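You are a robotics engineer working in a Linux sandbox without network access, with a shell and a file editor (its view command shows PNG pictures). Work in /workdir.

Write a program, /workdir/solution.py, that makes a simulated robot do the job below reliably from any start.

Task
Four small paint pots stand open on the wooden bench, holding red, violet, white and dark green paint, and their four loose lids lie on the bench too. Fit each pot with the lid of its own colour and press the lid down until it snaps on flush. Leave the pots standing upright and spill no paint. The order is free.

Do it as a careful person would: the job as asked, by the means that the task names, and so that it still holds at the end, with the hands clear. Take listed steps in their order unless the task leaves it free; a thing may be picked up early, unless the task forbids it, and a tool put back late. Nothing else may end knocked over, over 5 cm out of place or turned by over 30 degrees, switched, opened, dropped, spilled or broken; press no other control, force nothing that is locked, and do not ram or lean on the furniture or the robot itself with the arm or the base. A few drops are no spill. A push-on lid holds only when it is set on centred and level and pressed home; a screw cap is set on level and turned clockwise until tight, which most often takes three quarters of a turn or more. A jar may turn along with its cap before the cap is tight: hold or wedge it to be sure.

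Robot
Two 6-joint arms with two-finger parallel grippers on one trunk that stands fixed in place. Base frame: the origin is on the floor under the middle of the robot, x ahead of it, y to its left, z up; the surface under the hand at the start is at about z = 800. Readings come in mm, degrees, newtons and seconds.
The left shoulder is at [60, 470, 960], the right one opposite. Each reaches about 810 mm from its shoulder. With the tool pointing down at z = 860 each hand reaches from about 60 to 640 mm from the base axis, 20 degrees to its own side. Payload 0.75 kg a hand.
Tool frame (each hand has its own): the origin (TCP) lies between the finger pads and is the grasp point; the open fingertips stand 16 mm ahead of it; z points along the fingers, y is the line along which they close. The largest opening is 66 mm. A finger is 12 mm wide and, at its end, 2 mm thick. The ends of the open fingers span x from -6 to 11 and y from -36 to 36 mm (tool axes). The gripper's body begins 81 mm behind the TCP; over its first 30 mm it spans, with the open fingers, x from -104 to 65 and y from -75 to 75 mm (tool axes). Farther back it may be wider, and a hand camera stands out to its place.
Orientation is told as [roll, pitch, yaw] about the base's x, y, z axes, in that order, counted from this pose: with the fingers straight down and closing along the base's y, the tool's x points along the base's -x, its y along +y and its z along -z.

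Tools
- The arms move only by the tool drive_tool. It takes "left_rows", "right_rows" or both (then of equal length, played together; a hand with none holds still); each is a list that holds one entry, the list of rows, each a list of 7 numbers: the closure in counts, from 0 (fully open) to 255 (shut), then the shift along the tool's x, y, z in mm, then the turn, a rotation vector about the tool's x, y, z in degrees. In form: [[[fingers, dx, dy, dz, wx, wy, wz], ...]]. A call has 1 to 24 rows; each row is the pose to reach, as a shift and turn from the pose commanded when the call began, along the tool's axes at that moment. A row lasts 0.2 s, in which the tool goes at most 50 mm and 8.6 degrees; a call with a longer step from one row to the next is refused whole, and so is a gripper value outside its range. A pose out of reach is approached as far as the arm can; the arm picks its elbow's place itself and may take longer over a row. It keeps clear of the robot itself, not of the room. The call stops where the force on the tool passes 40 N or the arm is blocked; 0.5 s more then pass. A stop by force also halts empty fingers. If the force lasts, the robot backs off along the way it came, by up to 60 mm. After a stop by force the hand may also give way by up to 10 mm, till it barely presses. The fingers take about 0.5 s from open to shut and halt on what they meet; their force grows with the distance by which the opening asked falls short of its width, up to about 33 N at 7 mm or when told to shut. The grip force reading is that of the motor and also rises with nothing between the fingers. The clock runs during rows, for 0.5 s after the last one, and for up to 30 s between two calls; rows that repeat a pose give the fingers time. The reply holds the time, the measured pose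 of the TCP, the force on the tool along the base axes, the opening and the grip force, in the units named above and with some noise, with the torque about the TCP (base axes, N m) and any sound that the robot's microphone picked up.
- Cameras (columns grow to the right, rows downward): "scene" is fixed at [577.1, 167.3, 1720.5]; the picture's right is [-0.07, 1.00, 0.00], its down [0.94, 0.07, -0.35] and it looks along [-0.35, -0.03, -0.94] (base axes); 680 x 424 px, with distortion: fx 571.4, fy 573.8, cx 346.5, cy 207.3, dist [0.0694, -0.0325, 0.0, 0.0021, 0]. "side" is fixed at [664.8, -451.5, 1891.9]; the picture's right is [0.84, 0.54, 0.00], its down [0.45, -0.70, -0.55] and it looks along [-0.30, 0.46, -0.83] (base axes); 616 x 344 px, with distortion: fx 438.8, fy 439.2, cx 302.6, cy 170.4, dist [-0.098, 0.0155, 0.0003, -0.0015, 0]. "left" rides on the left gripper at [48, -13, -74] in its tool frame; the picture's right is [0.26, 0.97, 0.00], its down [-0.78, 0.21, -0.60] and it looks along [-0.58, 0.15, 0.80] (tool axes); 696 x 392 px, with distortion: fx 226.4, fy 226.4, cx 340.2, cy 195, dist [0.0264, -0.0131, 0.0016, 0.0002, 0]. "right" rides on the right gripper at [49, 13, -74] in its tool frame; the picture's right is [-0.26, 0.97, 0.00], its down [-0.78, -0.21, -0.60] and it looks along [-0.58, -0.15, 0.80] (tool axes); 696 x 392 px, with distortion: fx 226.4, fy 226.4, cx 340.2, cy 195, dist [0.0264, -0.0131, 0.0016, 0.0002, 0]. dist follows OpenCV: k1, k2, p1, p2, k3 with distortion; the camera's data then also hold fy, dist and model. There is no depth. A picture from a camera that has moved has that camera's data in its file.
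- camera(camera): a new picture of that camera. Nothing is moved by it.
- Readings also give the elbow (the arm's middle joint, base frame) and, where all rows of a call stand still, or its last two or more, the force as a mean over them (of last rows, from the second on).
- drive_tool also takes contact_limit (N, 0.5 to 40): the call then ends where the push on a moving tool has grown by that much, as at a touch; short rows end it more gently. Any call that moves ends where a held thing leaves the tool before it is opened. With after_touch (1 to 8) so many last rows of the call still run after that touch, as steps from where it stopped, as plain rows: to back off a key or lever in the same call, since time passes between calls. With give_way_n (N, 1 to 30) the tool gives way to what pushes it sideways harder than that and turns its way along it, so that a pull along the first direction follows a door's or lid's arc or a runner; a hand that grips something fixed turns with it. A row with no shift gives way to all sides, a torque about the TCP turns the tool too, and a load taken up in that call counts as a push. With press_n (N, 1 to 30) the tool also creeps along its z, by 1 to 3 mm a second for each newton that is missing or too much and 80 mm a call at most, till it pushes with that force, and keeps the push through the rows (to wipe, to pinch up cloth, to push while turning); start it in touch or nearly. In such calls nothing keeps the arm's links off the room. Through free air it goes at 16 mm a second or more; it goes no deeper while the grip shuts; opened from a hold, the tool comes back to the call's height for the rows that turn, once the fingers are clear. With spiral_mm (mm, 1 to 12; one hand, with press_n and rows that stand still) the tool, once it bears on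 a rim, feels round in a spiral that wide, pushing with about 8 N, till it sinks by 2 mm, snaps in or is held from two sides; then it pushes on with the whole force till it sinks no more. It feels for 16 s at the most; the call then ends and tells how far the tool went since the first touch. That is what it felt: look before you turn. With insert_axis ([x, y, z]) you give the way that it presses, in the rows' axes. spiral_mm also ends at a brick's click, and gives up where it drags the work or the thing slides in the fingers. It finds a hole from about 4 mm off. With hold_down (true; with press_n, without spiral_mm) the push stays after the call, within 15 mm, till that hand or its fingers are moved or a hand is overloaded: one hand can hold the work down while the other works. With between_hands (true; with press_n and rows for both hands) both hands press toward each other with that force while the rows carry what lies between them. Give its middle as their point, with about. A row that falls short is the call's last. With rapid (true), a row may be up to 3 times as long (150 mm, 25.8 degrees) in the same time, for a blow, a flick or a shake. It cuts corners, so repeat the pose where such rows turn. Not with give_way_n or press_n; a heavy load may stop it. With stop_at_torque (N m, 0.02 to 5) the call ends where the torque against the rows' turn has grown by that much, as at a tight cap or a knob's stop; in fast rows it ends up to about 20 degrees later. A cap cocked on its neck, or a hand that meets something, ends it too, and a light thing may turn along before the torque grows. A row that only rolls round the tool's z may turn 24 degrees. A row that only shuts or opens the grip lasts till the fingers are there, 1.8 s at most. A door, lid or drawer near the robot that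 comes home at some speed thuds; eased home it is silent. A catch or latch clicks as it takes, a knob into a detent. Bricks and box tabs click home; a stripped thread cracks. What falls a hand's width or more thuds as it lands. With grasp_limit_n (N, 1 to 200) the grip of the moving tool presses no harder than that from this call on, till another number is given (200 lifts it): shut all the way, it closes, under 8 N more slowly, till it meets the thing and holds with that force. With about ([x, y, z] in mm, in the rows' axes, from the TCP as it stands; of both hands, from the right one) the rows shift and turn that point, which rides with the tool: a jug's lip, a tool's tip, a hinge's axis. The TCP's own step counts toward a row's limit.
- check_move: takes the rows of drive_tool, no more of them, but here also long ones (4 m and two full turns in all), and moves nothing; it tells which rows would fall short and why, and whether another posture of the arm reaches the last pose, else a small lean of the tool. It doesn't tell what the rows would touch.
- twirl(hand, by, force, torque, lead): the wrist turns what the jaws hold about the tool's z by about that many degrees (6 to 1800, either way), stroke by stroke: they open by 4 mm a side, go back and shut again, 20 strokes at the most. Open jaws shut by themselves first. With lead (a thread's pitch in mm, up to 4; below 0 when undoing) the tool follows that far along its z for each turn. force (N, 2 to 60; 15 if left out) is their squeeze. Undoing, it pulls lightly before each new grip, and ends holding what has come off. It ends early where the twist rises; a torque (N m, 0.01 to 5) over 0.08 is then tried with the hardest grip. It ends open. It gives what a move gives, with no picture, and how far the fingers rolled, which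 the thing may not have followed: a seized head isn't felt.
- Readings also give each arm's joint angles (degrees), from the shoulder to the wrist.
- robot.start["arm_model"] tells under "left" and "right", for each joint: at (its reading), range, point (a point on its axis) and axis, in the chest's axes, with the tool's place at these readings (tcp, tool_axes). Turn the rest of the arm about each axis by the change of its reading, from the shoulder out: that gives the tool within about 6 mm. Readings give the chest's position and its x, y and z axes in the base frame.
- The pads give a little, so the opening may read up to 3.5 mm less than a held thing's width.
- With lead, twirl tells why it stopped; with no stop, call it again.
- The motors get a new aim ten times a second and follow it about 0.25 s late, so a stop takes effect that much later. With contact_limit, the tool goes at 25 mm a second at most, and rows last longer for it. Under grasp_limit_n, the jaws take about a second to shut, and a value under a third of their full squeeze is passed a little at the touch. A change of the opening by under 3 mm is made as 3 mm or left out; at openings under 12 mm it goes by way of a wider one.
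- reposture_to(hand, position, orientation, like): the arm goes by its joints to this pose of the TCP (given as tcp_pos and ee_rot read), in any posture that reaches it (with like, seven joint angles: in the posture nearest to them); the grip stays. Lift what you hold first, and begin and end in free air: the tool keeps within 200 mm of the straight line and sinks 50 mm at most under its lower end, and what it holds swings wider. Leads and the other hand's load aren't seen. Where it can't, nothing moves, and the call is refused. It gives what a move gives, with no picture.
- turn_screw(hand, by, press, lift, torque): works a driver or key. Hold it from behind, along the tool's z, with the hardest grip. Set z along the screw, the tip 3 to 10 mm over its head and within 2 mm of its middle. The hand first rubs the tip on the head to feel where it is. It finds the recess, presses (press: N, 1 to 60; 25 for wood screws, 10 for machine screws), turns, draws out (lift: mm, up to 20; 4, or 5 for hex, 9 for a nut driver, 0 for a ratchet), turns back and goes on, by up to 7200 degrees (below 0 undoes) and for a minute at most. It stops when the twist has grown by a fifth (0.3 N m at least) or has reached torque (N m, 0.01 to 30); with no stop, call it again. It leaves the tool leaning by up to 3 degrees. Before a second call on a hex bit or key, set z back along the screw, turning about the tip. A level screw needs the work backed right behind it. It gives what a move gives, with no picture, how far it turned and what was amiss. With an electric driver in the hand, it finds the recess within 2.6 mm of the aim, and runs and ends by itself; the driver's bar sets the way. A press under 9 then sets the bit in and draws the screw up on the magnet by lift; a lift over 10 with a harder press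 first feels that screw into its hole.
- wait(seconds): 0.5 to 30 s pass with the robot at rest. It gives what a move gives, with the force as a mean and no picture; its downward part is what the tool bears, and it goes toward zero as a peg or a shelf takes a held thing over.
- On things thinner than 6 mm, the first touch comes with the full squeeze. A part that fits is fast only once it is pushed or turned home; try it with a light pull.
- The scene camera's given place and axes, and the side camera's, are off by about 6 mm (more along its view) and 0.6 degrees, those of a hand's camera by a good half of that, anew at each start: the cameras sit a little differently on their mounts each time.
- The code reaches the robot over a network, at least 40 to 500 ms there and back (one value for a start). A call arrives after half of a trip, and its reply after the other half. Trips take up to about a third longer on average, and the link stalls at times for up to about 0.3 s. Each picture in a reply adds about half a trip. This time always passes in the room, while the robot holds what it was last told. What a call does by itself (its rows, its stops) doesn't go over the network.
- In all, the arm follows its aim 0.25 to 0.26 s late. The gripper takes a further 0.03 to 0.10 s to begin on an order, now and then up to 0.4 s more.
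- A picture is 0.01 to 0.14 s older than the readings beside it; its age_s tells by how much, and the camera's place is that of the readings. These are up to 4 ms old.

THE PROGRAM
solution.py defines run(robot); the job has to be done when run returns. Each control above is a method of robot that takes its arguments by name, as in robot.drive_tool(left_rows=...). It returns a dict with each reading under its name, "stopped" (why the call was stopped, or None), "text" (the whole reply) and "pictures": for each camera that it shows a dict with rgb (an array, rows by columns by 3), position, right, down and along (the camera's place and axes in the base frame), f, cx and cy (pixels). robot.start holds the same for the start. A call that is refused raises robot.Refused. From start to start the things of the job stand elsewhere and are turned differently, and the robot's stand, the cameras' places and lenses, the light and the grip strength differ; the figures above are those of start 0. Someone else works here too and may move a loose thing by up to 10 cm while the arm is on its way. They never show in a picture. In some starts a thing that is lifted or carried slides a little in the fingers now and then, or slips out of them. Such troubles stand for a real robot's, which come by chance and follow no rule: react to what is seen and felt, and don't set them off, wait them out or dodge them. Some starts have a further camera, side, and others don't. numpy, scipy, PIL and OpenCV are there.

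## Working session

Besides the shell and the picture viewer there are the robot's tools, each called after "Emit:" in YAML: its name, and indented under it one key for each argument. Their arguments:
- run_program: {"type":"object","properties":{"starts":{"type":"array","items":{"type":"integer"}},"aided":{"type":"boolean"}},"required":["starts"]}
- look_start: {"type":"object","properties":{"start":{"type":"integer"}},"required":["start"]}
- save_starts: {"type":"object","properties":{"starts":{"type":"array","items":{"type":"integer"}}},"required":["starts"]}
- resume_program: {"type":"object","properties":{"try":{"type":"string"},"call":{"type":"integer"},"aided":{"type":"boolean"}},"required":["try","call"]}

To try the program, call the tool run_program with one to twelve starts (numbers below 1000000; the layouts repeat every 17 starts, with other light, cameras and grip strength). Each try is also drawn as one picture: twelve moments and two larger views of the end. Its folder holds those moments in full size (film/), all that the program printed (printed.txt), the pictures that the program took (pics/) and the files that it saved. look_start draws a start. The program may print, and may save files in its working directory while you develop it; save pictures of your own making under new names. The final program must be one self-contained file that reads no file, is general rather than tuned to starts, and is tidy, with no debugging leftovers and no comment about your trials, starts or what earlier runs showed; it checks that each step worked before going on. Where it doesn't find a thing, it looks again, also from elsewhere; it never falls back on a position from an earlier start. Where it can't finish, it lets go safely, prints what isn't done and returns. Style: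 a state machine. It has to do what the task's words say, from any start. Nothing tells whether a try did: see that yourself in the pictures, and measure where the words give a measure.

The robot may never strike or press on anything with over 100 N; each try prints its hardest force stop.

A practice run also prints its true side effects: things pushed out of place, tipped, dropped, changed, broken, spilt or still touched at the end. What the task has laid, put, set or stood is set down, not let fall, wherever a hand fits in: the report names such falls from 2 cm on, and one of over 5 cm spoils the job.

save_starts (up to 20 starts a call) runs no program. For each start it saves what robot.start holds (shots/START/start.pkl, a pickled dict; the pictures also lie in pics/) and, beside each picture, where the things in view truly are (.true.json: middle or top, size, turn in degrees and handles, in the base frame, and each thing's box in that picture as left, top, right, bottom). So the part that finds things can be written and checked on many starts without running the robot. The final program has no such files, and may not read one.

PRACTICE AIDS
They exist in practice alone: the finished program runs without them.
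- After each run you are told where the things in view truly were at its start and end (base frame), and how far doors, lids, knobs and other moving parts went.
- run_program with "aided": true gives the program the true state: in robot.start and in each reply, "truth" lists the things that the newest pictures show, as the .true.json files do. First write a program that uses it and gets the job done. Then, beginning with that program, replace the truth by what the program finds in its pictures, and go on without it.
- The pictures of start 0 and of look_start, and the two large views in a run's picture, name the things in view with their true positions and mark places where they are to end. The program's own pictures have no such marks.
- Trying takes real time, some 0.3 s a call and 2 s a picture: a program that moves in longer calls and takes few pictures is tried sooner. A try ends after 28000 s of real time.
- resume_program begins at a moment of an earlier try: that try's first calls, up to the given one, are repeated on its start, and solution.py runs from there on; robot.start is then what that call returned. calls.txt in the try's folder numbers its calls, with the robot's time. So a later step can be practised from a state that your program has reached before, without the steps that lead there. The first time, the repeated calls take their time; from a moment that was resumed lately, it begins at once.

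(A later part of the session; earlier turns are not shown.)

```bash
cd /workdir && ls . src dev runs && wc -l src/* && cat src/a_geom.py src/b_cam.py
```

```text
.:
dev
pics
runs
shots
solution.py
src
start0

dev:
ba.py
ba2.py
ba3.py
ba4.py
ba5.py
ba6.py
base.py
cal1.py
cal2.py
crop1.py
e1.py
e10.py
e11.py
e12.py
e13.py
e14.py
e2.py
e3.py
e4.py
e5.py
e6.py
e7.py
e8.py
e9.py
flip.py
kin.py
land.sh
lay.pkl
lib.py
mk.sh
mkcal.py
mont.py
t1.py
t10.py
t11.py
t12.py
t13.py
t14.py
t15.py
t16.py
t17.py
t18.py
t19.py
t2.py
t20.py
t21.py
t22.py
t23.py
t24.py
t25.py
t26.py
t3.py
t4.py
t5.py
t6.py
t7.py
t8.py
t9.py
vis0.py
wrap.py

runs:
002_start0
003_start0
004_start0
005_start0
006_start0
007_start0
008_start0
010_start0
011_start0
011_start2
011_start4
011_start5
012_start0
012_start10
012_start6
012_start7
013_start0
014_start0
014_start2
015_start0
016_start0
017_start0
017_start2
018_start0
019_start0
019_start2
019_start4
019_start7
020_start0
020_start2
020_start4
020_start7
021_start0
022_start0
022_start2

src:
a_geom.py
b_cam.py
c_see.py
d_arm.py
e_plan.py
f_job.py
  198 src/a_geom.py
  186 src/b_cam.py
  244 src/c_see.py
  261 src/d_arm.py
  117 src/e_plan.py
  390 src/f_job.py
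 1396 total
"""Fit four paint pots with their own lids and press each lid home.

Lengths are in mm, angles in degrees, forces in N; a pose is a 4 x 4 matrix in the base frame.
"""
from collections import Counter
from copy import copy
from dataclasses import dataclass
from itertools import product

import cv2
import numpy as np
from scipy import ndimage
from scipy.spatial.transform import Rotation

COLOURS = ("red", "violet", "white", "dark green")
HANDS = ("left", "right")

# The bench and the things on it. Pots and lids are rounded squares (superellipses).
BENCH_Z = 800.0
BENCH_AREA = (230.0, 650.0, -520.0, 560.0)  # x and y range in which things are looked for
SQUARENESS = 3.3
LID_RADIUS, LID_HEIGHT = 26.9, 7.0
POT_RADIUS, POT_HEIGHT = 24.4, 59.6
LID_OVERLAP = 3.6  # how far a closed lid reaches down over the rim

# The gripper, in the tool's frame.
TIP_Z = 16.0
FULL_OPENING = 66.0
SHUT = 255
FINGER = ((16, -5, 7, 3), (0, -9, 11, 10), (-20, -16, 17, 19), (-45, -24, 24, 27), (-62, -28, 28, 30))  # z, x from, x to, thickness
BODY = (((-25, 25), (-78, 78), (-110, -70)), ((35, 66), (-32, 32), (-100, -55)), ((-104, -25), (-28, 28), (-125, -75)))

UP = np.array([0.0, 0.0, 1.0])
TOOL_DOWN = np.diag([-1.0, 1.0, -1.0])


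# ---------------------------------------------------------------- geometry

def turn(*vector):
    """Rotation matrix of a rotation vector."""
    return Rotation.from_rotvec(vector, degrees=True).as_matrix()


def turn_vector(matrix):
    return Rotation.from_matrix(matrix).as_rotvec(degrees=True)


def pose(position=(0, 0, 0), rotation=np.eye(3)):
    matrix = np.eye(4)
    matrix[:3, :3], matrix[:3, 3] = rotation, position
    return matrix


def flat_pose(x, y, z, yaw):
    return pose((x, y, z), turn(0, 0, yaw))


def shifted(matrix, shift):
    return pose(shift) @ matrix


def inverse(matrix):
    return np.linalg.inv(matrix)


def nudged(matrix, values):
    """A pose shifted and turned along its own axes."""
    return matrix @ pose(values[:3], turn(*values[3:6]))


def quarters(matrix):
    """A pose turned about its own z in the four ways that leave a square as it is."""
    return [nudged(matrix, [0, 0, 0, 0, 0, angle]) for angle in (0, 90, 180, 270)]


def carry(matrix, points):
    """Points given in a pose's frame, told in the frame of that pose."""
    return points @ matrix[:3, :3].T + matrix[:3, 3]


def pose_gap(start, goal):
    """Shift and turn (base axes) that lead from one pose to another."""
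    return np.r_[goal[:3, 3] - start[:3, 3], turn_vector(goal[:3, :3] @ start[:3, :3].T)]


def distance(first, second):
    """How far two poses lie apart, seen from above."""
    return np.linalg.norm(first[:2, 3] - second[:2, 3])


def yaw_of(matrix):
    return np.degrees(np.arctan2(matrix[1, 0], matrix[0, 0]))


def tilt_of(matrix):
    return np.degrees(np.arccos(np.clip(matrix[2, 2], -1, 1)))


def square_angle(angle):
    """An angle reduced to -45..45: a square looks the same every quarter turn."""
    return (angle + 45) % 90 - 45


def attitude(azimuth, lean):
    """Tool rotation: fingers down, leaning about their closing line towards the azimuth."""
    return turn(0, 0, azimuth) @ turn(0, -lean, 0) @ TOOL_DOWN


def azimuth_of(tool):
    return np.degrees(np.arctan2(-tool[0, 1], tool[1, 1]))


def outline(radius, count=96):
    """Points and outward normals of a rounded square in the plane z = 0."""
    angle = (np.arange(count) + 0.5) * 2 * np.pi / count
    way = np.stack([np.cos(angle), np.sin(angle), 0 * angle], 1)
    points = radius * way / (np.abs(way) ** SQUARENESS).sum(1, keepdims=True) ** (1 / SQUARENESS)
    normals = np.sign(way) * np.abs(way) ** (SQUARENESS - 1)
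    return points, normals / np.linalg.norm(normals, axis=1, keepdims=True)


def finger_points(side, opening):
    """Corners of one finger (side 1 or -1) in the tool's frame."""
    return np.array([(x, side * (opening / 2 + y), z)
                     for z, x0, x1, thickness in FINGER for x in (x0, x1) for y in (0, thickness)], float)


def hand_points():
    """Points all over the open gripper, in the tool's frame."""
    boxes = [point for box in BODY for point in product(*(np.linspace(low, high, 2 + (high - low) // 15) for low, high in box))]
    return np.vstack([boxes, finger_points(1, FULL_OPENING), finger_points(-1, FULL_OPENING)])


HAND_POINTS = hand_points()


def robust_fit(residuals, start, spread, scale, rounds, weights=1.0, step=1e-3):
    """Gauss-Newton fit with Cauchy weights and a prior of the given spread about zero."""
    values = np.array(start, float)
    spread = np.asarray(spread, float)
    for _ in range(rounds):
        now = residuals(values)
        slopes = np.stack([residuals(values + way) - residuals(values - way) for way in np.eye(len(values)) * step], 1) / (2 * step)
        weighted = slopes * (weights / (scale ** 2 + now ** 2))[:, None]
        values -= np.linalg.solve(weighted.T @ slopes + np.diag(spread ** -2), weighted.T @ now + values / spread ** 2)
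    return values


# ---------------------------------------------------------------- kinematics

class Chain:
    """The six moving joints of an arm: base, shoulder, elbow, forearm roll, wrist pitch, wrist roll."""

    MOVING = [0, 1, 3, 4, 5, 6]

    def __init__(self, start, hand):
        model = start["arm_model"][hand]
        chest = pose(start["chest position"], np.transpose(start["chest axes"]))
        axes = np.array(model["axis"])[self.MOVING] @ chest[:3, :3].T
        self.axes = axes / np.linalg.norm(axes, axis=1, keepdims=True)
        self.points = carry(chest, np.array(model["point"])[self.MOVING])
        self.origin = np.array(model["at"])[self.MOVING]
        self.limits = np.array(model["range"])[self.MOVING].T
        tool = chest @ pose(model["tcp"], np.transpose(model["tool_axes"]))
        self.tool = pose(tool[:3, 3], turn(*turn_vector(tool[:3, :3])))
        self.skews = [np.cross(np.eye(3), axis) for axis in self.axes]

    def forward(self, joints):
        """Tool pose and Jacobian (per degree) for one set of joint angles or a stack of them."""
        angles = np.radians(np.asarray(joints) - self.origin)
        frame = np.broadcast_to(np.eye(4), angles.shape[:-1] + (4, 4))
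        axes, points = [], []
        for k, skew in enumerate(self.skews):
            axes.append(frame[..., :3, :3] @ self.axes[k])
            points.append(frame[..., :3, :3] @ self.points[k] + frame[..., :3, 3])
            angle = angles[..., k, None, None]
            link = np.zeros(frame.shape)
            link[..., :3, :3] = np.eye(3) + np.sin(angle) * skew + (1 - np.cos(angle)) * (skew @ skew)
            link[..., :3, 3] = self.points[k] - link[..., :3, :3] @ self.points[k]
            link[..., 3, 3] = 1
            frame = frame @ link
        tool = frame @ self.tool
        axes = np.stack(axes, -2)
        levers = np.cross(axes, tool[..., None, :3, 3] - np.stack(points, -2)) * np.pi / 180
        return tool, np.concatenate([levers, axes], -1).swapaxes(-1, -2)

    def approach(self, goal, guess):
        """Joint angles near the guess that bring the tool nearest to the goal, and by how much it misses."""
        joints = np.array(guess, float)
        for _ in range(30):
            tool, jacobian = self.forward(joints)
            gap = pose_gap(tool, goal)
            miss = np.abs(gap).max()
            if miss < 1e-3:
                break
            step = np.linalg.solve(jacobian.T @ jacobian + min(1e-2, 1e-2 * miss) * np.eye(6), jacobian.T @ gap)
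            joints += step * min(1.0, 25 / np.abs(step).max())
        return joints, miss


# ---------------------------------------------------------------- pictures

class View:
    """A picture with its lens and the pose of its camera."""

    def __init__(self, picture):
        self.rgb = np.ascontiguousarray(picture["rgb"], dtype=np.uint8)
        self.grey = self.rgb.astype(np.float32).mean(2)
        axes = np.transpose([picture["right"], picture["down"], picture["along"]])
        self.pose = pose(picture["position"], turn(*turn_vector(axes)))
        self.focus = np.array([picture["f"], picture.get("fy", picture["f"])])
        self.centre = np.array([picture["cx"], picture["cy"]])
        self.distortion = np.array(picture.get("dist", [0.0] * 5), float)
        self.free = np.ones(self.rgb.shape[:2], np.uint8)  # where the gripper does not block the view

    def pixels(self, local):
        """Where points given in the camera's frame appear."""
        depth = np.maximum(local[..., 2], 1.0)
        x, y = local[..., 0] / depth, local[..., 1] / depth
        r2 = np.minimum(x * x + y * y, 4.0)
        k1, k2, p1, p2, k3 = self.distortion
        gain = 1 + r2 * (k1 + r2 * (k2 + r2 * k3))
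        bent = [x * gain + 2 * p1 * x * y + p2 * (r2 + 2 * x * x), y * gain + p1 * (r2 + 2 * y * y) + 2 * p2 * x * y]
        return np.stack(bent, -1) * self.focus + self.centre

    def project(self, points):
        return self.pixels(carry(inverse(self.pose), points))

    def rays(self, pixels):
        """Unit rays through pixels, in the camera's frame."""
        lens = np.array([[self.focus[0], 0, self.centre[0]], [0, self.focus[1], self.centre[1]], [0, 0, 1]])
        flat = cv2.undistortPoints(np.reshape(pixels, (-1, 1, 2)).astype(float), lens, self.distortion).reshape(-1, 2)
        rays = np.c_[flat, np.ones(len(flat))]
        return rays / np.linalg.norm(rays, axis=1, keepdims=True)

    def hidden_by(self, solids, margin):
        """Mask of the pixels that convex solids (corner points in the camera's frame) cover."""
        mask = np.zeros(self.free.shape, np.uint8)
        for corners in solids:
            cv2.fillConvexPoly(mask, cv2.convexHull(np.rint(self.pixels(corners)).astype(np.int32)), 1)
        return cv2.dilate(mask, np.ones((2 * margin + 1,) * 2, np.uint8))


def sample(image, pixels):
    """Image values at a grid of pixel positions; zero outside the image."""
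    pixels = np.clip(pixels, -5000, 5000).astype(np.float32)
    return cv2.remap(image, pixels[..., 0], pixels[..., 1], cv2.INTER_LINEAR)


class Calibration:
    """Finds how the tool and its camera truly stand, from features that the hand's pictures share.

    The unknowns are the offset of each joint, its sag under the arm's weight, the camera's seat on the
    gripper and the height of the bench. Features on the bench must meet there; others must have rays that meet.
    """

    SPREAD = np.array([0.01, 1.5, 1.5, 3, 3, 3] + [0.01, 0.5, 0.5, 0.5, 0.5, 0.01] + [0.4] * 3 + [4] * 3 + [3.0])
    PARTNERS = 8
    MATCHES_PER_PAIR = 120
    LEAST_GAIN = 0.12

    def __init__(self, chain, seat):
        self.chain = chain
        self.read_seat = seat
        self.values = np.zeros(len(self.SPREAD))
        self.views = []
        self.pairs = np.zeros((0, 2), int)
        self.rays = np.zeros((0, 2, 3))
        self.detector = cv2.SIFT_create(1500, contrastThreshold=0.012, edgeThreshold=8)

    def joint_error(self, joints, values):
        weight_lever = self.chain.forward(joints)[1][..., 2, :] / 7
        return values[:6] + values[6:12] * weight_lever

    def tool(self, joints, values=None):
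        """True pose of the tool at joint readings, with the bench at BENCH_Z."""
        values = self.values if values is None else values
        return shifted(self.chain.forward(joints + self.joint_error(joints, values))[0], values[18] * UP)

    def joints_for(self, tool, guess):
        """Joint readings at which the tool truly has a pose, or None."""
        true_joints, miss = self.chain.approach(shifted(tool, -self.values[18] * UP), guess)
        if miss > 0.01:
            return None
        joints = true_joints
        for _ in range(3):
            joints = true_joints - self.joint_error(joints, self.values)
        return joints

    def seat(self, values=None):
        values = self.values if values is None else values
        return pose(values[15:18], turn(*values[12:15])) @ self.read_seat

    def add(self, view):
        """Match a new view with the earlier ones that stand nearest and with a few others."""
        spots, looks = self.detector.detectAndCompute(cv2.cvtColor(view.rgb, cv2.COLOR_RGB2GRAY), view.free)
        small = [k for k, spot in enumerate(spots) if spot.size < 12]
        if len(small) < 10:
            return
        view.spots = view.rays(np.array([spots[k].pt for k in small]) - 0.25)  # SIFT tells a quarter pixel too much
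        view.looks = np.sqrt(looks[small] / looks[small].sum(1, keepdims=True))
        order = np.argsort([np.linalg.norm(pose_gap(view.pose, old.pose) * [1, 1, 1, 2, 2, 2]) for old in self.views])
        picks = np.unique(np.geomspace(1, max(len(order), 1), self.PARTNERS).astype(int)) - 1
        for k in order if len(order) <= self.PARTNERS else order[picks]:
            old = self.views[k]
            likeness = view.looks @ old.looks.T
            best = likeness.argmax(1)
            second, first = np.sqrt(np.maximum(2 - 2 * np.partition(likeness, -2, 1)[:, -2:], 1e-9)).T
            moved = np.linalg.norm(view.spots - old.spots[best], axis=1) > 0.01
            good = np.flatnonzero((likeness.argmax(0)[best] == np.arange(len(best))) & (first < 0.75 * second) & moved)
            good = good[np.argsort(first[good])][:self.MATCHES_PER_PAIR]
            self.pairs = np.r_[self.pairs, np.tile([len(self.views), k], (len(good), 1))]
            self.rays = np.r_[self.rays, np.stack([view.spots[good], old.spots[best[good]]], 1)]
        self.views.append(view)

    def lines(self, values, which):
        """Origins and directions of both rays of the chosen matches."""
        cameras = (self.tool(np.array([view.joints for view in self.views]), values) @ self.seat(values))[self.pairs[which]]
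        return cameras[..., :3, 3], np.einsum("npij,npj->npi", cameras[..., :3, :3], self.rays[which])

    def misses(self, values, which):
        """By how many pixels the rays of matches pass each other."""
        origins, ways = self.lines(values, which)
        across = np.cross((origins[:, 1] - origins[:, 0])[:, None], ways)
        return (across[:, 0] * ways[:, 1]).sum(1) / np.sqrt((across ** 2).sum((1, 2)) + 1e-3) * self.views[0].focus[0]

    def crossings(self, values, which):
        """Where the rays of matches cross, and by how many pixels a millimetre of height shows there."""
        origins, ways = self.lines(values, which)
        across = np.cross(ways[:, 0], ways[:, 1])
        parallax = np.linalg.norm(across, axis=1) + 1e-9
        lengths = (np.cross(origins[:, 1] - origins[:, 0], ways[:, 1]) * across).sum(1) / parallax ** 2
        points = origins[:, 0] + ways[:, 0] * lengths[:, None]
        return points, self.views[0].focus[0] * parallax / np.maximum(lengths, 50) / np.sqrt(2)

    def fit(self, scale, with_bench=True):
        """Improve the unknowns with the matches that agree to about so many pixels."""
        meeting = np.flatnonzero(np.abs(self.misses(self.values, slice(None))) < 6 * scale)
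        points, gain = self.crossings(self.values, meeting)
        low = with_bench & (gain > self.LEAST_GAIN) & (np.abs(points[:, 2] - BENCH_Z) < 2.5)

        def residuals(values):
            heights = self.crossings(values, meeting[low])[0][:, 2] - BENCH_Z
            return np.r_[self.misses(values, meeting), heights * gain[low]]

        self.values = robust_fit(residuals, self.values, self.SPREAD, scale, rounds=3)
        for view in self.views:
            view.pose = self.tool(view.joints) @ self.seat()

    def bench_height(self):
        """Height of the lowest crowded level among the matched features."""
        points, gain = self.crossings(self.values, np.abs(self.misses(self.values, slice(None))) < 0.6)
        x, _, z = points.T
        heights = z[(gain > self.LEAST_GAIN) & (np.abs(z - BENCH_Z) < 30) & (x > BENCH_AREA[0] + 70)]
        if len(heights) < 20:
            return None
        crowd = (np.abs(heights[:, None] - heights) < 1.0).sum(1)
        level = heights[crowd >= 0.3 * crowd.max()].min()
        for _ in range(3):
            level = np.median(heights[np.abs(heights - level) < 2.0])
        return level

    def solve(self):
        """Fit the unknowns afresh. False if the pictures do not bear the result out."""
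        if len(self.pairs) < 200:
            return False
        self.values = np.zeros(len(self.SPREAD))
        for scale in (4, 2, 1, 0.4):
            self.fit(scale, with_bench=False)
        height = self.bench_height()
        if height is None:
            return False
        self.values[18] += BENCH_Z - height
        self.fit(0.3)
        return np.mean(np.abs(self.misses(self.values, slice(None))) < 0.5) > 0.4

    def improve(self, views):
        """Take in new views, but for those with the arm nearly straight, where its readings are poor."""
        for view in views:
            if view.joints[2] > 33:
                self.add(view)
        self.fit(0.3)
        for view in views:
            view.pose = self.tool(view.joints) @ self.seat()
```

```bash
cd /workdir && cat src/c_see.py
```

```text
# ---------------------------------------------------------------- outlines

def find_edges(view, points, reach, contrast):
    """The strongest edge within reach of each point of a closed outline: its pixel, the normal and a weight."""
    pixels = view.project(points)
    along = np.roll(pixels, -1, 0) - np.roll(pixels, 1, 0)
    normals = along[:, ::-1] * [1, -1] / (np.linalg.norm(along, axis=1, keepdims=True) + 1e-9)
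    steps = np.arange(-reach - 2, reach + 2.1, 0.25)
    grid = pixels[:, None] + steps[:, None] * normals[:, None]
    profiles = ndimage.gaussian_filter1d(sample(view.rgb.astype(np.float32), grid) @ contrast, 1.0, axis=0, mode="wrap")
    slopes = np.linalg.norm(ndimage.gaussian_filter1d(profiles, 2.5, axis=1, order=1, mode="nearest"), axis=2) * 4
    peaks = (slopes >= np.roll(slopes, 1, 1)) & (slopes > np.roll(slopes, -1, 1)) & (np.abs(steps) <= reach)
    best = np.argmax(peaks * slopes * np.exp(-0.5 * (steps / reach) ** 2), 1).clip(1, len(steps) - 2)
    before, top, after = (slopes[np.arange(len(points)), best + k] for k in (-1, 0, 1))
    offsets = steps[best] + 0.125 * (after - before) / np.maximum(2 * top - before - after, 1e-6)
    seen = peaks.any(1) & (sample(view.free, grid).min(1) > 0)
    return pixels + np.where(seen, offsets, 0)[:, None] * normals, normals, seen * top / np.hypot(top, 6.0)


def fit_outline(views, radius, start, spread, contrast=np.eye(3), reaches=(6, 3, 2, 2)):
    """Pose of a rounded square whose outline meets the edges in the views, and the share that does in each."""
    rim = outline(radius, 160)[0]
    values = np.zeros(6)
    for reach in reaches:
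        edges = [find_edges(view, carry(nudged(start, values), rim), reach, contrast) for view in views]

        def gaps(values):
            points = carry(nudged(start, values), rim)
            return np.array([((view.project(points) - pixels) * normals).sum(1) for view, (pixels, normals, _) in zip(views, edges)])

        weights = np.array([weight for *_, weight in edges])
        values = robust_fit(lambda v: gaps(v).ravel(), values, spread, reach / 5, 3, weights.ravel() ** 2 / 4)
    return nudged(start, values), ((np.abs(gaps(values)) < 1.0) * weights).mean(1)


# ---------------------------------------------------------------- finding things

@dataclass(frozen=True)
class Shape:
    """The top outline of a kind of thing."""
    name: str
    radius: float
    height: float
    shade: float  # how much of its contrast in brightness counts, beside that in colour

    @property
    def contrast(self):
        return np.eye(3) - (1 - self.shade) / 3


LOOSE_LID = Shape("lid", LID_RADIUS, BENCH_Z + LID_HEIGHT, 1.0)
OPEN_POT = Shape("pot", POT_RADIUS, BENCH_Z + POT_HEIGHT, 0.15)
LIDDED_POT = Shape("lidded pot", LID_RADIUS, BENCH_Z + POT_HEIGHT + LID_HEIGHT - LID_OVERLAP, 1.0)

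# Tints (log of red and of blue over green), counted from the tint of the bench.
TINTS = {"red": (0.95, 0.2), "violet": (-0.11, 0.68), "white": (-0.28, 0.24), "dark green": (-0.9, 0.07)}
WOOD_TINT = 0.2  # bare wood stays within this

# How far a fit may shift and turn a thing: one that stands on the bench, the same seen so close that its size
# tells its distance, and one that may lie on something else.
LEVEL = [9, 9, 0.2, 0.01, 0.01, 9]
LEVEL_CLOSE = [9, 9, 0.5, 0.2, 0.2, 9]
ASKEW = [9, 9, 4, 6, 6, 9]


@dataclass
class Sighting:
    shape: Shape
    colour: str  # None for a tint that is none of the paints
    place: np.ndarray
    score: float


def level_grid(area, height, step=1.0):
    x, y = np.meshgrid(np.arange(area[0], area[1], step), np.arange(area[2], area[3], step), indexing="ij")
    return np.stack([x, y, np.full(x.shape, height)], -1)


def edge_map(views, grid):
    """Edge directions (as complex numbers of twice the angle) on a level grid, and how well it is seen."""
    edges, cover = np.zeros(grid.shape[:2], complex), np.zeros(grid.shape[:2])
    for view in views:
        pixels = view.project(grid)
        flat = cv2.GaussianBlur(sample(view.rgb.astype(np.float32), pixels), (0, 0), 0.9)
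        along_x, along_y = np.gradient(flat, axis=(0, 1))
        sight = view.pose[:3, 3] - grid
        sharpness = np.minimum(view.focus[0] * sight[..., 2] / (sight ** 2).sum(-1), 1.0) ** 2
        weight = cv2.erode(sample(view.free, pixels), np.ones((7, 7), np.uint8)) * sharpness
        edges += weight * ((along_x + 1j * along_y) ** 2).sum(-1) / ((along_x ** 2 + along_y ** 2).sum(-1) + 30)
        cover += weight
    return edges / (cover + 0.15), cover


def outline_peaks(views, shape, area):
    """Poses at which the views show the outline of a shape, the clearest first, each with its score."""
    margin = 34
    grid = level_grid(np.add(area, [-margin, margin, -margin, margin]), shape.height)
    edges = edge_map(views, grid)[0]
    parts = edges.real.astype(np.float32), edges.imag.astype(np.float32)
    rim, normals = outline(shape.radius, 360)
    yaws, scores = np.arange(-45, 45, 7.5), []
    for yaw in yaws:
        x, y, _ = np.rint(rim @ turn(0, 0, yaw).T).astype(int).T + margin
        template = np.zeros((2 * margin + 1,) * 2, complex)
        np.add.at(template, (x, y), ((normals[:, 0] + 1j * normals[:, 1]) * np.exp(1j * np.radians(yaw))) ** 2 / len(rim))
        scores.append(sum(cv2.filter2D(part, -1, kernel.astype(np.float32)) for part, kernel in zip(parts, (template.real, template.imag))))
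    inner = np.s_[margin:-margin, margin:-margin]
    best, turns = np.max(scores, 0)[inner], np.argmax(scores, 0)[inner]
    peaks = np.argwhere((best == ndimage.maximum_filter(best, 41)) & (best > 0.42))
    found = [(flat_pose(*grid[inner][i, j], yaws[turns[i, j]]), best[i, j]) for i, j in peaks]
    return sorted(found, key=lambda peak: -peak[1])


def tint(colour):
    logs = np.log(colour + 8.0)
    return logs[..., [0, 2]] - logs[..., [1]]


def colours_at(view, points):
    pixels = view.project(points.reshape(1, -1, 3))
    return sample(view.rgb, pixels)[sample(view.free, pixels) > 0].astype(float)


def bench_colour(view):
    wood = colours_at(view, level_grid((300, 530, -400, 500), BENCH_Z, 8.0))
    return np.median(wood, 0) if len(wood) > 20 else None


def tint_of(views, place):
    """Tint within an outline, counted from the bench's; darker pixels are preferred, as they do not glare."""
    inside = carry(place, level_grid((-14, 15, -14, 15), 0.0, 2.0))
    tints = []
    for view in views:
        seen, wood = colours_at(view, inside), bench_colour(view)
        if len(seen) > 80 and wood is not None:
            tints.append(tint(np.percentile(seen, 35, 0)) - tint(wood))
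    return np.median(tints, 0) if tints else np.zeros(2)


def find_things(views, area):
    """The lids and pots that the views show in an area."""
    peaks = [(shape, place, score) for shape in (OPEN_POT, LIDDED_POT, LOOSE_LID) for place, score in outline_peaks(views, shape, area)]
    # The paint in a pot can pass for a lid on the bench, so pots go first.
    peaks.sort(key=lambda peak: -peak[2] - 0.2 * (peak[0] is not LOOSE_LID))
    found = []
    for shape, place, score in peaks:
        seen = tint_of(views, place)
        if np.linalg.norm(seen) > WOOD_TINT and all(distance(place, other.place) > 42 for other in found):
            colour = min(TINTS, key=lambda name: np.linalg.norm(seen - TINTS[name]))
            found.append(Sighting(shape, colour if np.linalg.norm(seen - TINTS[colour]) < np.linalg.norm(seen) else None, place, score))
    return found


def around(place, reach):
    x, y = np.rint(place[:2, 3])
    return x - reach, x + reach, y - reach, y + reach


def in_sight(view, place, radius):
    """The share of an outline that lies in a view and is not hidden by the hand."""
    return sample(view.free, view.project(carry(place, outline(radius + 3, 32)[0]))[None]).mean()


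def measure(views, shape, place, spread=LEVEL, least_sight=0.5):
    """Exact pose of a thing near a guess, or None unless every view that should show it does."""
    views = [view for view in views if in_sight(view, place, shape.radius) > least_sight]
    if not views:
        return None
    place, shares = fit_outline(views, shape.radius, place, spread, shape.contrast)
    agreed = all(share > 0.42 * in_sight(view, place, shape.radius) for view, share in zip(views, shares))
    return place if agreed else None


class LidFace:
    """The pattern on a lid's top, by which the lid is followed between the fingers in any light."""

    STEP, LEAST_LIKENESS = 0.6, 0.33

    def __init__(self, view, place):
        self.grid = self.level(LID_RADIUS + 1, LID_RADIUS + 1)
        pattern, seen = self.pattern(view, place, self.grid)
        self.inside = seen & ((np.abs(self.grid / (LID_RADIUS - 1.8)) ** SQUARENESS).sum(-1) < 1)
        self.known = pattern * self.inside[..., None]

    def level(self, reach_x, reach_y):
        x, y = (self.STEP * (np.rint(reach / self.STEP) + 0.5) for reach in (reach_x, reach_y))
        return level_grid((-x + self.STEP / 2, x, -y + self.STEP / 2, y), 0.0, self.STEP)

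    @staticmethod
    def pattern(view, place, grid):
        """Slopes of brightness in the plane of a lid, strong ones all alike, and where that plane is seen."""
        pixels = view.project(carry(place, grid))
        slopes = np.stack(np.gradient(cv2.GaussianBlur(np.log(sample(view.grey, pixels) + 8), (0, 0), 1.0)), -1)
        seen = sample(view.free, pixels) > 0
        return slopes / np.sqrt((slopes ** 2).sum(-1, keepdims=True) + 0.04 ** 2) * seen[..., None], seen

    def search(self, view, planes, reach_x, reach_y):
        """The best match within some reach of any of the given poses, in their planes."""
        wide = self.level(LID_RADIUS + 1 + reach_x, LID_RADIUS + 1 + reach_y)
        middle = (np.array(wide.shape[:2]) - self.grid.shape[:2]) / 2
        matches = []
        for plane in planes:
            scores = cv2.matchTemplate(self.pattern(view, plane, wide)[0], self.known, cv2.TM_CCORR)
            shift = (np.unravel_index(scores.argmax(), scores.shape) - middle) * self.STEP
            matches.append((scores.max(), nudged(plane, [*shift, 0, 0, 0, 0])))
        return max(matches, key=lambda match: match[0])[1]

    def fit(self, view, guess):
        """Exact pose of the pattern near a guess, and how alike it is there (1 at most)."""
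        def found(values):
            return self.pattern(view, nudged(guess, values), self.grid)[0][self.inside].ravel()

        known = self.known[self.inside]
        weights = np.repeat((known ** 2).sum(1), 2) / 30
        values = robust_fit(lambda v: found(v) - known.ravel(), np.zeros(6), [3, 3, 3, 2, 5, 5], 0.3, 9, weights, step=0.25)
        best = found(values)
        return nudged(guess, values), best @ known.ravel() / (np.linalg.norm(best) * np.linalg.norm(known) + 1e-9)

    def find_held(self, view, guess):
        """Pose of a lid between the fingers, where it can slide along its x and z and tip about its y; or None."""
        planes = [nudged(guess, [0, 0, depth, 0, tip, 0]) for depth, tip in product(range(-8, 9, 2), range(-36, 37, 4))]
        starts = guess, self.search(view, planes, 18, 4)
        place, likeness = max((self.fit(view, start) for start in starts), key=lambda match: match[1])
        return place if likeness > self.LEAST_LIKENESS else None


def recognise(faces, view, guess, reach):
    """Which of a lid's four quarter turns shows within some reach of a guess, and its pose; or None twice."""
    planes = [nudged(guess, [0, 0, depth, 0, 0, yaw]) for depth, yaw in product(np.linspace(-reach, reach, 7) * 0.7, (-6, 0, 6))]
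    matches = [(face, *face.fit(view, face.search(view, planes, reach, reach))) for face in faces]
    face, place, likeness = max(matches, key=lambda match: match[2])
    return (face, place) if likeness > LidFace.LEAST_LIKENESS else (None, None)


def clutter(views, points):
    """The share of some points on the bench that is not bare wood; all of it if they are not seen."""
    shares = []
    for view in views:
        seen, wood = colours_at(view, points), bench_colour(view)
        if len(seen) > 0.7 * points[..., 0].size and wood is not None:
            shares.append(np.mean(np.linalg.norm(tint(seen) - tint(wood), axis=1) > WOOD_TINT))
    return np.median(shares) if shares else 1.0
```

```bash
cd /workdir && cat src/d_arm.py src/e_plan.py
```

```text
# ---------------------------------------------------------------- moving an arm

CLEAR_Z = 882.0  # the lowest point of a travelling hand stays above this


class Setback(Exception):
    """A step did not go as it should; the arm is at rest."""


class Arm:
    """One arm, steered joint by joint.

    Friction keeps a joint still as long as its aim leads it by an amount within a band. To move, the aim
    leads by the band's edge; to stay, by its middle. The edges are learned from every move.
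    """

    ROW_SHIFT, ROW_TURN, CALL_ROWS = 25.0, 7.0, 24
    STIFFNESS = np.array([1.5, 4.6, 4.0, 0.8, 1.0, 0.3])  # N m for each degree by which an aim leads

    def __init__(self, robot, hand):
        self.robot, self.hand = robot, hand
        self.side = 1 if hand == "left" else -1
        self.chain = Chain(robot.start, hand)
        self.calibration = Calibration(self.chain, inverse(self.chain.tool) @ View(robot.start["pictures"][hand]).pose)
        self.edges = np.array([[-0.2, -2.1, -1.2, -0.2, -0.35, -0.25], [0.2, -0.2, 0.0, 0.2, 0.4, 0.25]])
        self.bias = np.zeros(6)  # by how much the camera's given place differs from the arm's readings, in joint angles
        self.closure = 0
        self.grip = None  # pose of the held lid in the tool's frame
        self.face = None  # its LidFace, if its top faces the hand
        self.snapped = False
        self.at_home = False
        self.last_view = None
        self.read(robot.start)
        self.aim = self.joints

    def joints_in(self, reply):
        """Joint angles from the tool's pose in a reply, which is told more finely than they are."""
        rotation = Rotation.from_euler("xyz", reply[self.hand + "_ee_rot"], degrees=True).as_matrix() @ TOOL_DOWN
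        rough = np.array(reply[self.hand + "_joint angles"])[Chain.MOVING]
        return self.chain.approach(pose(reply[self.hand + "_tcp_pos"], rotation), rough)[0]

    def read(self, reply):
        self.joints = self.joints_in(reply)
        self.opening = reply[self.hand + "_gripper_width"]
        if self.grip is not None:
            self.listen(reply)
            if not self.holds_lid:
                raise Setback("the lid has slipped out of the fingers")

    def listen(self, reply):
        self.snapped |= any("heard" in line and "snap" in line for line in reply["text"].splitlines())

    def tool_at(self, joints):
        return self.calibration.tool(joints + self.bias)

    @property
    def tool(self):
        return self.tool_at(self.joints)

    @property
    def holds_lid(self):
        return self.closure > 0 and self.opening > 2 * LID_RADIUS - 8

    def load(self, joints):
        """How a posture scales each joint's band: the shoulder's grows with the reach."""
        tool = self.chain.forward(joints)[0]
        scale = np.ones(6)
        scale[1] = np.linalg.norm((carry(tool, np.array([0, 0, -100.0])) - self.chain.points[1])[:2]) / 420
        return scale

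    def lead(self, joints, way):
        """By how much the aims have to lead for a way of -1 (down), 0 (still) or 1 (up) in each joint."""
        low, high = self.edges * self.load(joints)
        return (low + high) / 2 + (high - low) / 2 * way

    def send(self, aims):
        """Drive through joint aims, a row for each and more where they lie far apart. False on a stop."""
        spaced = [self.aim]
        for aim in aims:
            spaced += self.rows_between(spaced[-1], aim, 45.0, 8.2)
        self.at_home = False
        for first in range(1, len(spaced), self.CALL_ROWS):
            part = spaced[first:first + self.CALL_ROWS]
            steps = inverse(self.chain.forward(self.aim)[0]) @ self.chain.forward(np.array(part))[0]
            rows = [[self.closure, *step[:3, 3].tolist(), *turn_vector(step[:3, :3]).tolist()] for step in steps]
            reply = self.robot.drive_tool(**{self.hand + "_rows": [rows]})
            self.aim = self.joints_in(reply) if reply["stopped"] else part[-1]
            self.read(reply)
            if reply["stopped"]:
                return False
        return True

    def rows_between(self, start, end, shift, angle=ROW_TURN):
        """Joint angles from one posture to another, spaced to fit into rows."""
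        tools = self.chain.forward(np.linspace(start, end, 9))[0]
        gaps = np.array([pose_gap(a, b) for a, b in zip(tools, tools[1:])])
        count = 8 * max(np.linalg.norm(gaps[:, :3], axis=1).max() / shift, np.linalg.norm(gaps[:, 3:], axis=1).max() / angle)
        return list(np.linspace(start, end, int(count) + 2)[1:])

    def follow(self, postures, shift=ROW_SHIFT, touching=False):
        """Take the joints through postures and leave them at rest. False if the robot stopped on the way."""
        path = [self.joints]
        for posture in postures:
            path += self.rows_between(path[-1], posture, shift)
        ways = [np.clip((b - a) / 0.02, -1, 1) for a, b in zip(path, path[1:])]
        aims = [joints + self.lead(joints, way) for joints, way in zip(path[1:], ways)]
        if not self.send(aims + [aims[-1]] * 2 + [path[-1] + self.lead(path[-1], 0)]):
            return False
        if touching:
            return True
        # A joint that went steadily one way at the end shows that edge of its band.
        travel = path[-1] - path[max(len(path) - 4, 0)]
        shown = (aims[-1] - self.joints) / self.load(self.joints)
        for k in np.flatnonzero((np.abs(travel) > 0.5) & (ways[-1] * np.sign(travel) == 1)):
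            edge = int(travel[k] > 0)
            self.edges[edge, k] += np.clip(0.3 * (shown[k] - self.edges[edge, k]), -0.2, 0.2)
        return True

    def move(self, postures, shift=ROW_SHIFT):
        """Follow postures through free air. Friction alone can set off a force stop, so one is not final."""
        for _ in range(3):
            if self.follow(postures, shift):
                return
            nearest = np.argmin([np.abs(posture - self.joints).max() for posture in postures])
            postures = postures[min(nearest + 1, len(postures) - 1):]
        raise Setback("the arm is blocked")

    def swung(self, joints, height):
        """Posture in which the shoulder alone has taken the tool so much higher."""
        goal = self.tool_at(joints)[2, 3] + height
        joints = joints.copy()
        for _ in range(3):
            joints[1] += (goal - self.tool_at(joints)[2, 3]) / self.chain.forward(joints)[1][2, 1]
        return joints

    def raised(self, joints, height):
        """Posture with the tool straight above its place; it tips with the shoulder, so the elbow stays bent."""
        swung = self.swung(joints, height)
        goal = pose(self.tool_at(joints)[:3, 3] + height * UP, self.tool_at(swung)[:3, :3])
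        straight = self.joints_for(goal, swung)
        return swung if straight is None else straight

    def shortfall(self, joints):
        """By how much a posture is too low to travel over the pots."""
        return max(CLEAR_Z - carry(self.tool_at(joints), HAND_POINTS)[:, 2].min(), 0.0)

    def rise(self):
        height = self.shortfall(self.joints)
        if height > 8:
            self.move([self.raised(self.joints, height * part) for part in (0.1, 0.3, 0.6, 1.0)], 15)

    def travel(self, goal):
        """Go up, across and straight down to a posture."""
        self.rise()
        height = self.shortfall(goal)
        above = self.raised(goal, height)
        self.move([self.swung(joints, self.shortfall(joints)) for joints in np.linspace(self.joints, above, 7)[1:]])
        if height > 1:
            self.move([self.raised(goal, height * part) for part in (0.6, 0.3, 0.0)], 12)

    def reach(self, tool):
        """Bring the tool to a pose close by, aiming off by as much as it falls short."""
        goal = aim = self.joints_for(tool, self.joints)
        if goal is None:
            raise Setback("the hand cannot get there")
        for _ in range(4):
            self.move([aim], 8)
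            if np.abs(pose_gap(tool, self.tool)).max() < 1.2:
                return
            aim = aim + 0.8 * (goal - self.joints)

    def settle(self, posture):
        """Go slowly to a posture that lies a little beyond a touch."""
        self.follow([posture], 4, touching=True)

    def bear(self, posture, force):
        """Aim at a posture and, on top, for a downward force, each joint taking its share. False on a stop."""
        torques = -force * self.chain.forward(posture)[1][2] * 180 / np.pi / 1000
        aim = posture + self.lead(posture, np.eye(6)[1] * np.sign(torques[1])) + torques / self.STIFFNESS
        return self.send(list(np.linspace(self.aim, aim, 4)[1:]) + [aim] * 2)

    def landing(self, joints, goal):
        """Posture in which the shoulder alone has brought the held lid down to the height of a goal."""
        for _ in range(2):
            joints = self.swung(joints, goal[2, 3] - (self.tool_at(joints) @ self.grip)[2, 3])
        return joints

    def line_up(self, goal):
        """Trim the wrist, which has the least friction, until the held lid will land on a goal just below it."""
        def error(joints):
            return pose_gap(goal, self.tool_at(self.landing(joints, goal)) @ self.grip)[[0, 1, 5]]

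        for attempt in range(8):
            start, miss = self.joints, error(self.joints)
            if np.hypot(*miss[:2]) < 0.3 + 0.04 * attempt and abs(miss[2]) < 1.2:
                return
            slopes = np.transpose([error(start + 0.1 * step) - miss for step in np.eye(6)[3:]]) / 0.1
            trim = np.r_[0, 0, 0, -np.linalg.solve(slopes, miss)]
            trim[np.abs(trim) < [0, 0, 0, 0.05, 0.05, 0.6]] = 0
            gap = (self.tool_at(start + trim) @ self.grip)[2, 3] - goal[2, 3]
            self.follow([start + trim if 3.5 < gap < 11 else self.swung(start + trim, 7 - gap)], 2)

    def relax(self):
        """Stop pushing."""
        self.send([self.joints + self.lead(self.joints, 0)] * 2)

    def set_fingers(self, closure):
        self.closure = closure
        self.send([self.aim] * 3)

    def let_go(self):
        self.grip = self.face = None
        self.snapped = False
        self.set_fingers(0)

    def home(self):
        """Go to the waiting pose beside the work, where the commanded pose becomes exactly known."""
        self.rise()
        position = [250.0, self.side * 420.0, 1060.0]
        self.aim = self.chain.approach(pose(position, TOOL_DOWN), [15.0, -10, 100, 0, 90, 15])[0]
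        self.read(self.robot.reposture_to(hand=self.hand, position=position, orientation=[0.0, 0.0, 0.0],
                                          like=np.insert(self.aim, 2, 0.0).tolist()))
        self.at_home = True

    def joints_for(self, tool, guess=None):
        """Posture for a pose of the tool, within the joints' ranges; or None."""
        if guess is None:
            bearing = np.degrees(np.arctan2(*(tool[:2, 3] - self.chain.points[1, :2])[::-1]))
            guess = [-self.side * bearing, 25, 65, 0, 75, (self.side * (azimuth_of(tool) - bearing) + 180) % 360 - 180]
        joints = self.calibration.joints_for(tool, guess)
        low, high = self.chain.limits
        return joints - self.bias if joints is not None and np.all((joints > low + 8) & (joints < high - 8)) else None

    def mask_hand(self, view, grip=None):
        """Mark what the fingers hide in a view, and what a lid with that pose in the tool's frame hides."""
        solids = [finger_points(side, self.opening) for side in (1, -1)]
        if grip is not None:
            rim = outline(LID_RADIUS + 1, 24)[0]
            solids.append(carry(grip, np.r_[rim, rim - LID_HEIGHT * UP]))
        view.free = 1 - view.hidden_by([carry(inverse(self.calibration.seat()), solid) for solid in solids], 4)

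    def look(self):
        """A picture from the hand at rest. If it holds a lid, the lid is found anew between the fingers."""
        self.read(self.robot.wait(seconds=0.5))
        reply = self.robot.camera(camera=self.hand)
        view = View(reply["pictures"][self.hand])
        view.joints = self.chain.approach(view.pose @ inverse(self.calibration.read_seat), self.joints)[0]
        self.bias = view.joints - self.joints
        view.pose = self.tool @ self.calibration.seat()
        self.mask_hand(view)
        if self.face is not None:
            self.listen(reply)
            lid = self.face.find_held(view, self.tool @ self.grip)
            if lid is None:
                raise Setback("the lid is not seen between the fingers")
            self.grip = inverse(self.tool) @ lid
            self.mask_hand(view, self.grip)
        self.last_view = view
        return view


# ---------------------------------------------------------------- planning

LEANS = (0, 8, 16, 24, 30, 36, 42, -12, -24, -34)
MEETING_POINT = (335.0, 0.0, 988.0)
MIDDLE = flat_pose(330, 0, LOOSE_LID.height, 45)  # both hands reach the bench here

# x, y, z, azimuth, lean and bank of the left hand's survey poses; the right hand's are their mirror images.
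SURVEY = ((380, 230, 1030, 0, 0, 0), (420, 310, 980, 0, 18, 0), (410, 260, 980, 25, 0, 0), (420, 230, 980, 0, 0, 15),
          (380, 180, 960, 0, -8, 0), (400, 170, 980, 10, 5, -15), (440, 140, 990, -10, 15, 0), (380, 120, 990, -45, 0, 0),
          (470, 80, 960, -40, 25, 0), (430, 220, 970, -105, 0, 0))
SECOND_SURVEY = ((320, 90, 1010, -20, 0, 0), (310, 330, 1010, 0, -10, 0), (450, 460, 1030, 0, 0, 0), (520, 300, 1000, 20, 10, 0),
                 (490, 170, 980, -60, 15, 0), (420, 30, 980, -50, 22, 0), (380, 160, 1000, 70, 0, 0))


def survey_postures(arm, poses):
    tools = [pose((x, arm.side * y, z), attitude(arm.side * azimuth, lean) @ turn(arm.side * bank, 0, 0))
             for x, y, z, azimuth, lean, bank in poses]
    return [joints for joints in map(arm.joints_for, tools) if joints is not None and joints[2] > 35]


def planned_grip(lean):
    """Pose of a lid in the tool's frame when leaning fingers take it with their lowest corners on the bench."""
    contact = np.array([1 + lean / 12, 0, TIP_Z - LID_HEIGHT / 2 + abs(lean) / 20])
    rotation = attitude(0, lean)
    return inverse(pose(-LID_HEIGHT / 2 * UP - rotation @ contact, rotation))


def clearance(tool, pots):
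    """Least gap between the gripper and the pots, or between its body and the bench."""
    points = carry(tool, HAND_POINTS)
    gaps = [np.maximum(np.linalg.norm(points[:, :2] - pot[:2, 3], axis=1) - LID_RADIUS - 2, points[:, 2] - LIDDED_POT.height).min()
            for pot in pots]
    return min(gaps + [points[HAND_POINTS[:, 2] < -40, 2].min() - BENCH_Z])


@dataclass
class Station:
    """A posture that brings a held lid to a pose, and how awkward it is."""
    joints: np.ndarray
    lid: np.ndarray
    cost: float


def best_station(arm, grip, place, pots, side_cost=lambda lid: 0.0):
    """The easiest of the four ways in which a hand can bring a lid to a place; or None."""
    stations = []
    for lid in quarters(place):
        tool = lid @ inverse(grip)
        joints = arm.joints_for(tool)
        gap = clearance(tool, [pot for pot in pots if distance(pot, place) > 40])
        if joints is not None and joints[2] > 15 and gap > 4:
            strain = np.maximum([(60 - joints[2]) / 12, abs(joints[3]) / 40, (abs(joints[5]) - 60) / 80, (20 - gap) / 8], 0)
            stations.append(Station(joints, lid, (strain ** 2).sum() + side_cost(lid)))
    return min(stations, key=lambda station: station.cost, default=None)


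def tip_spots(lid):
    """The places beside a lid where the open fingertips come down."""
    return carry(lid, np.concatenate([level_grid((-10, 11, side * 34 - 5, side * 34 + 6), -4.0, 1.5) for side in (1, -1)]))


def on_bench(lid):
    return lid[2, 3] < BENCH_Z + POT_HEIGHT / 2


def on_top(pot):
    """Pose of a lid that closes a pot."""
    return flat_pose(*pot[:2, 3], LIDDED_POT.height, yaw_of(pot))


def lookouts(arm, joints, place, shape):
    """Postures above a working posture that show a thing well: from one side, from the other and from the middle."""
    working = arm.tool_at(joints)
    frame = turn(0, 0, azimuth_of(working))
    trial = copy(arm.last_view)
    arm.mask_hand(trial, arm.grip)
    least_bend = min(joints[2] - 4, 43)
    postures = []
    for offsets in ((45, 65, 85), (-45, -65, -85), (-20, 0, 20)):
        options = []
        for sideways, ahead, height, tip in product(offsets, (-70, -45, -20, 0, 20), (0, 30, 60), (-8, 0, 10, 20)):
            position = np.r_[place[:2, 3], CLEAR_Z + 30 + height] + frame @ [ahead, sideways, 0]
            tool = pose(position, working[:3, :3] @ turn(0, tip, 0))
            trial.pose = tool @ arm.calibration.seat()
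            sight = trial.pose[:3, 3] - place[:3, 3]
            options.append((in_sight(trial, place, shape.radius + 1) ** 4 * sight[2] / np.linalg.norm(sight) ** 1.5, tool))
        for _, tool in sorted(options, key=lambda option: -option[0]):
            posture = arm.joints_for(tool)
            if posture is not None and posture[2] > least_bend and abs(posture[5] - joints[5]) < 90:
                postures.append(posture)
                break
    return postures or [arm.raised(joints, arm.shortfall(joints) + 20)]


def meeting(giver, taker):
    """Postures in which two hands face each other over the bench's front, the second one standing off from the lid
    that the first one holds; and the pose of that lid as the second one will take it."""
    guess = [45, 22, 120, 125, 64, 0]
    options = []
    for swing, roll in product((90, 75, 60), (0, 90, 180, 270)):
        offered = pose(MEETING_POINT, turn(-giver.side * swing, 0, 0) @ TOOL_DOWN @ turn(0, 0, roll))
        for lid in quarters(nudged(offered @ giver.grip, [0, 0, -LID_HEIGHT, 180, 0, 0]))[1::2]:
            first, second = giver.joints_for(offered, guess), taker.joints_for(facing(lid, 60), guess)
            if first is not None and second is not None:
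                cost = sum((joints[3] / 120) ** 2 + (40 / joints[4]) ** 2 + (joints[5] / 120) ** 2 + arm.shortfall(joints) / 10
                           for arm, joints in ((giver, first), (taker, second)))
                options.append((cost, first, second, lid))
    if not options:
        raise Setback("the hands cannot meet")
    return min(options, key=lambda option: option[0])[1:]


def facing(lid, standoff):
    """Pose of a tool that is square to a lid and stands off from the grasp."""
    return nudged(lid @ inverse(planned_grip(0)), [0, 0, -standoff, 0, 0, 0])
```

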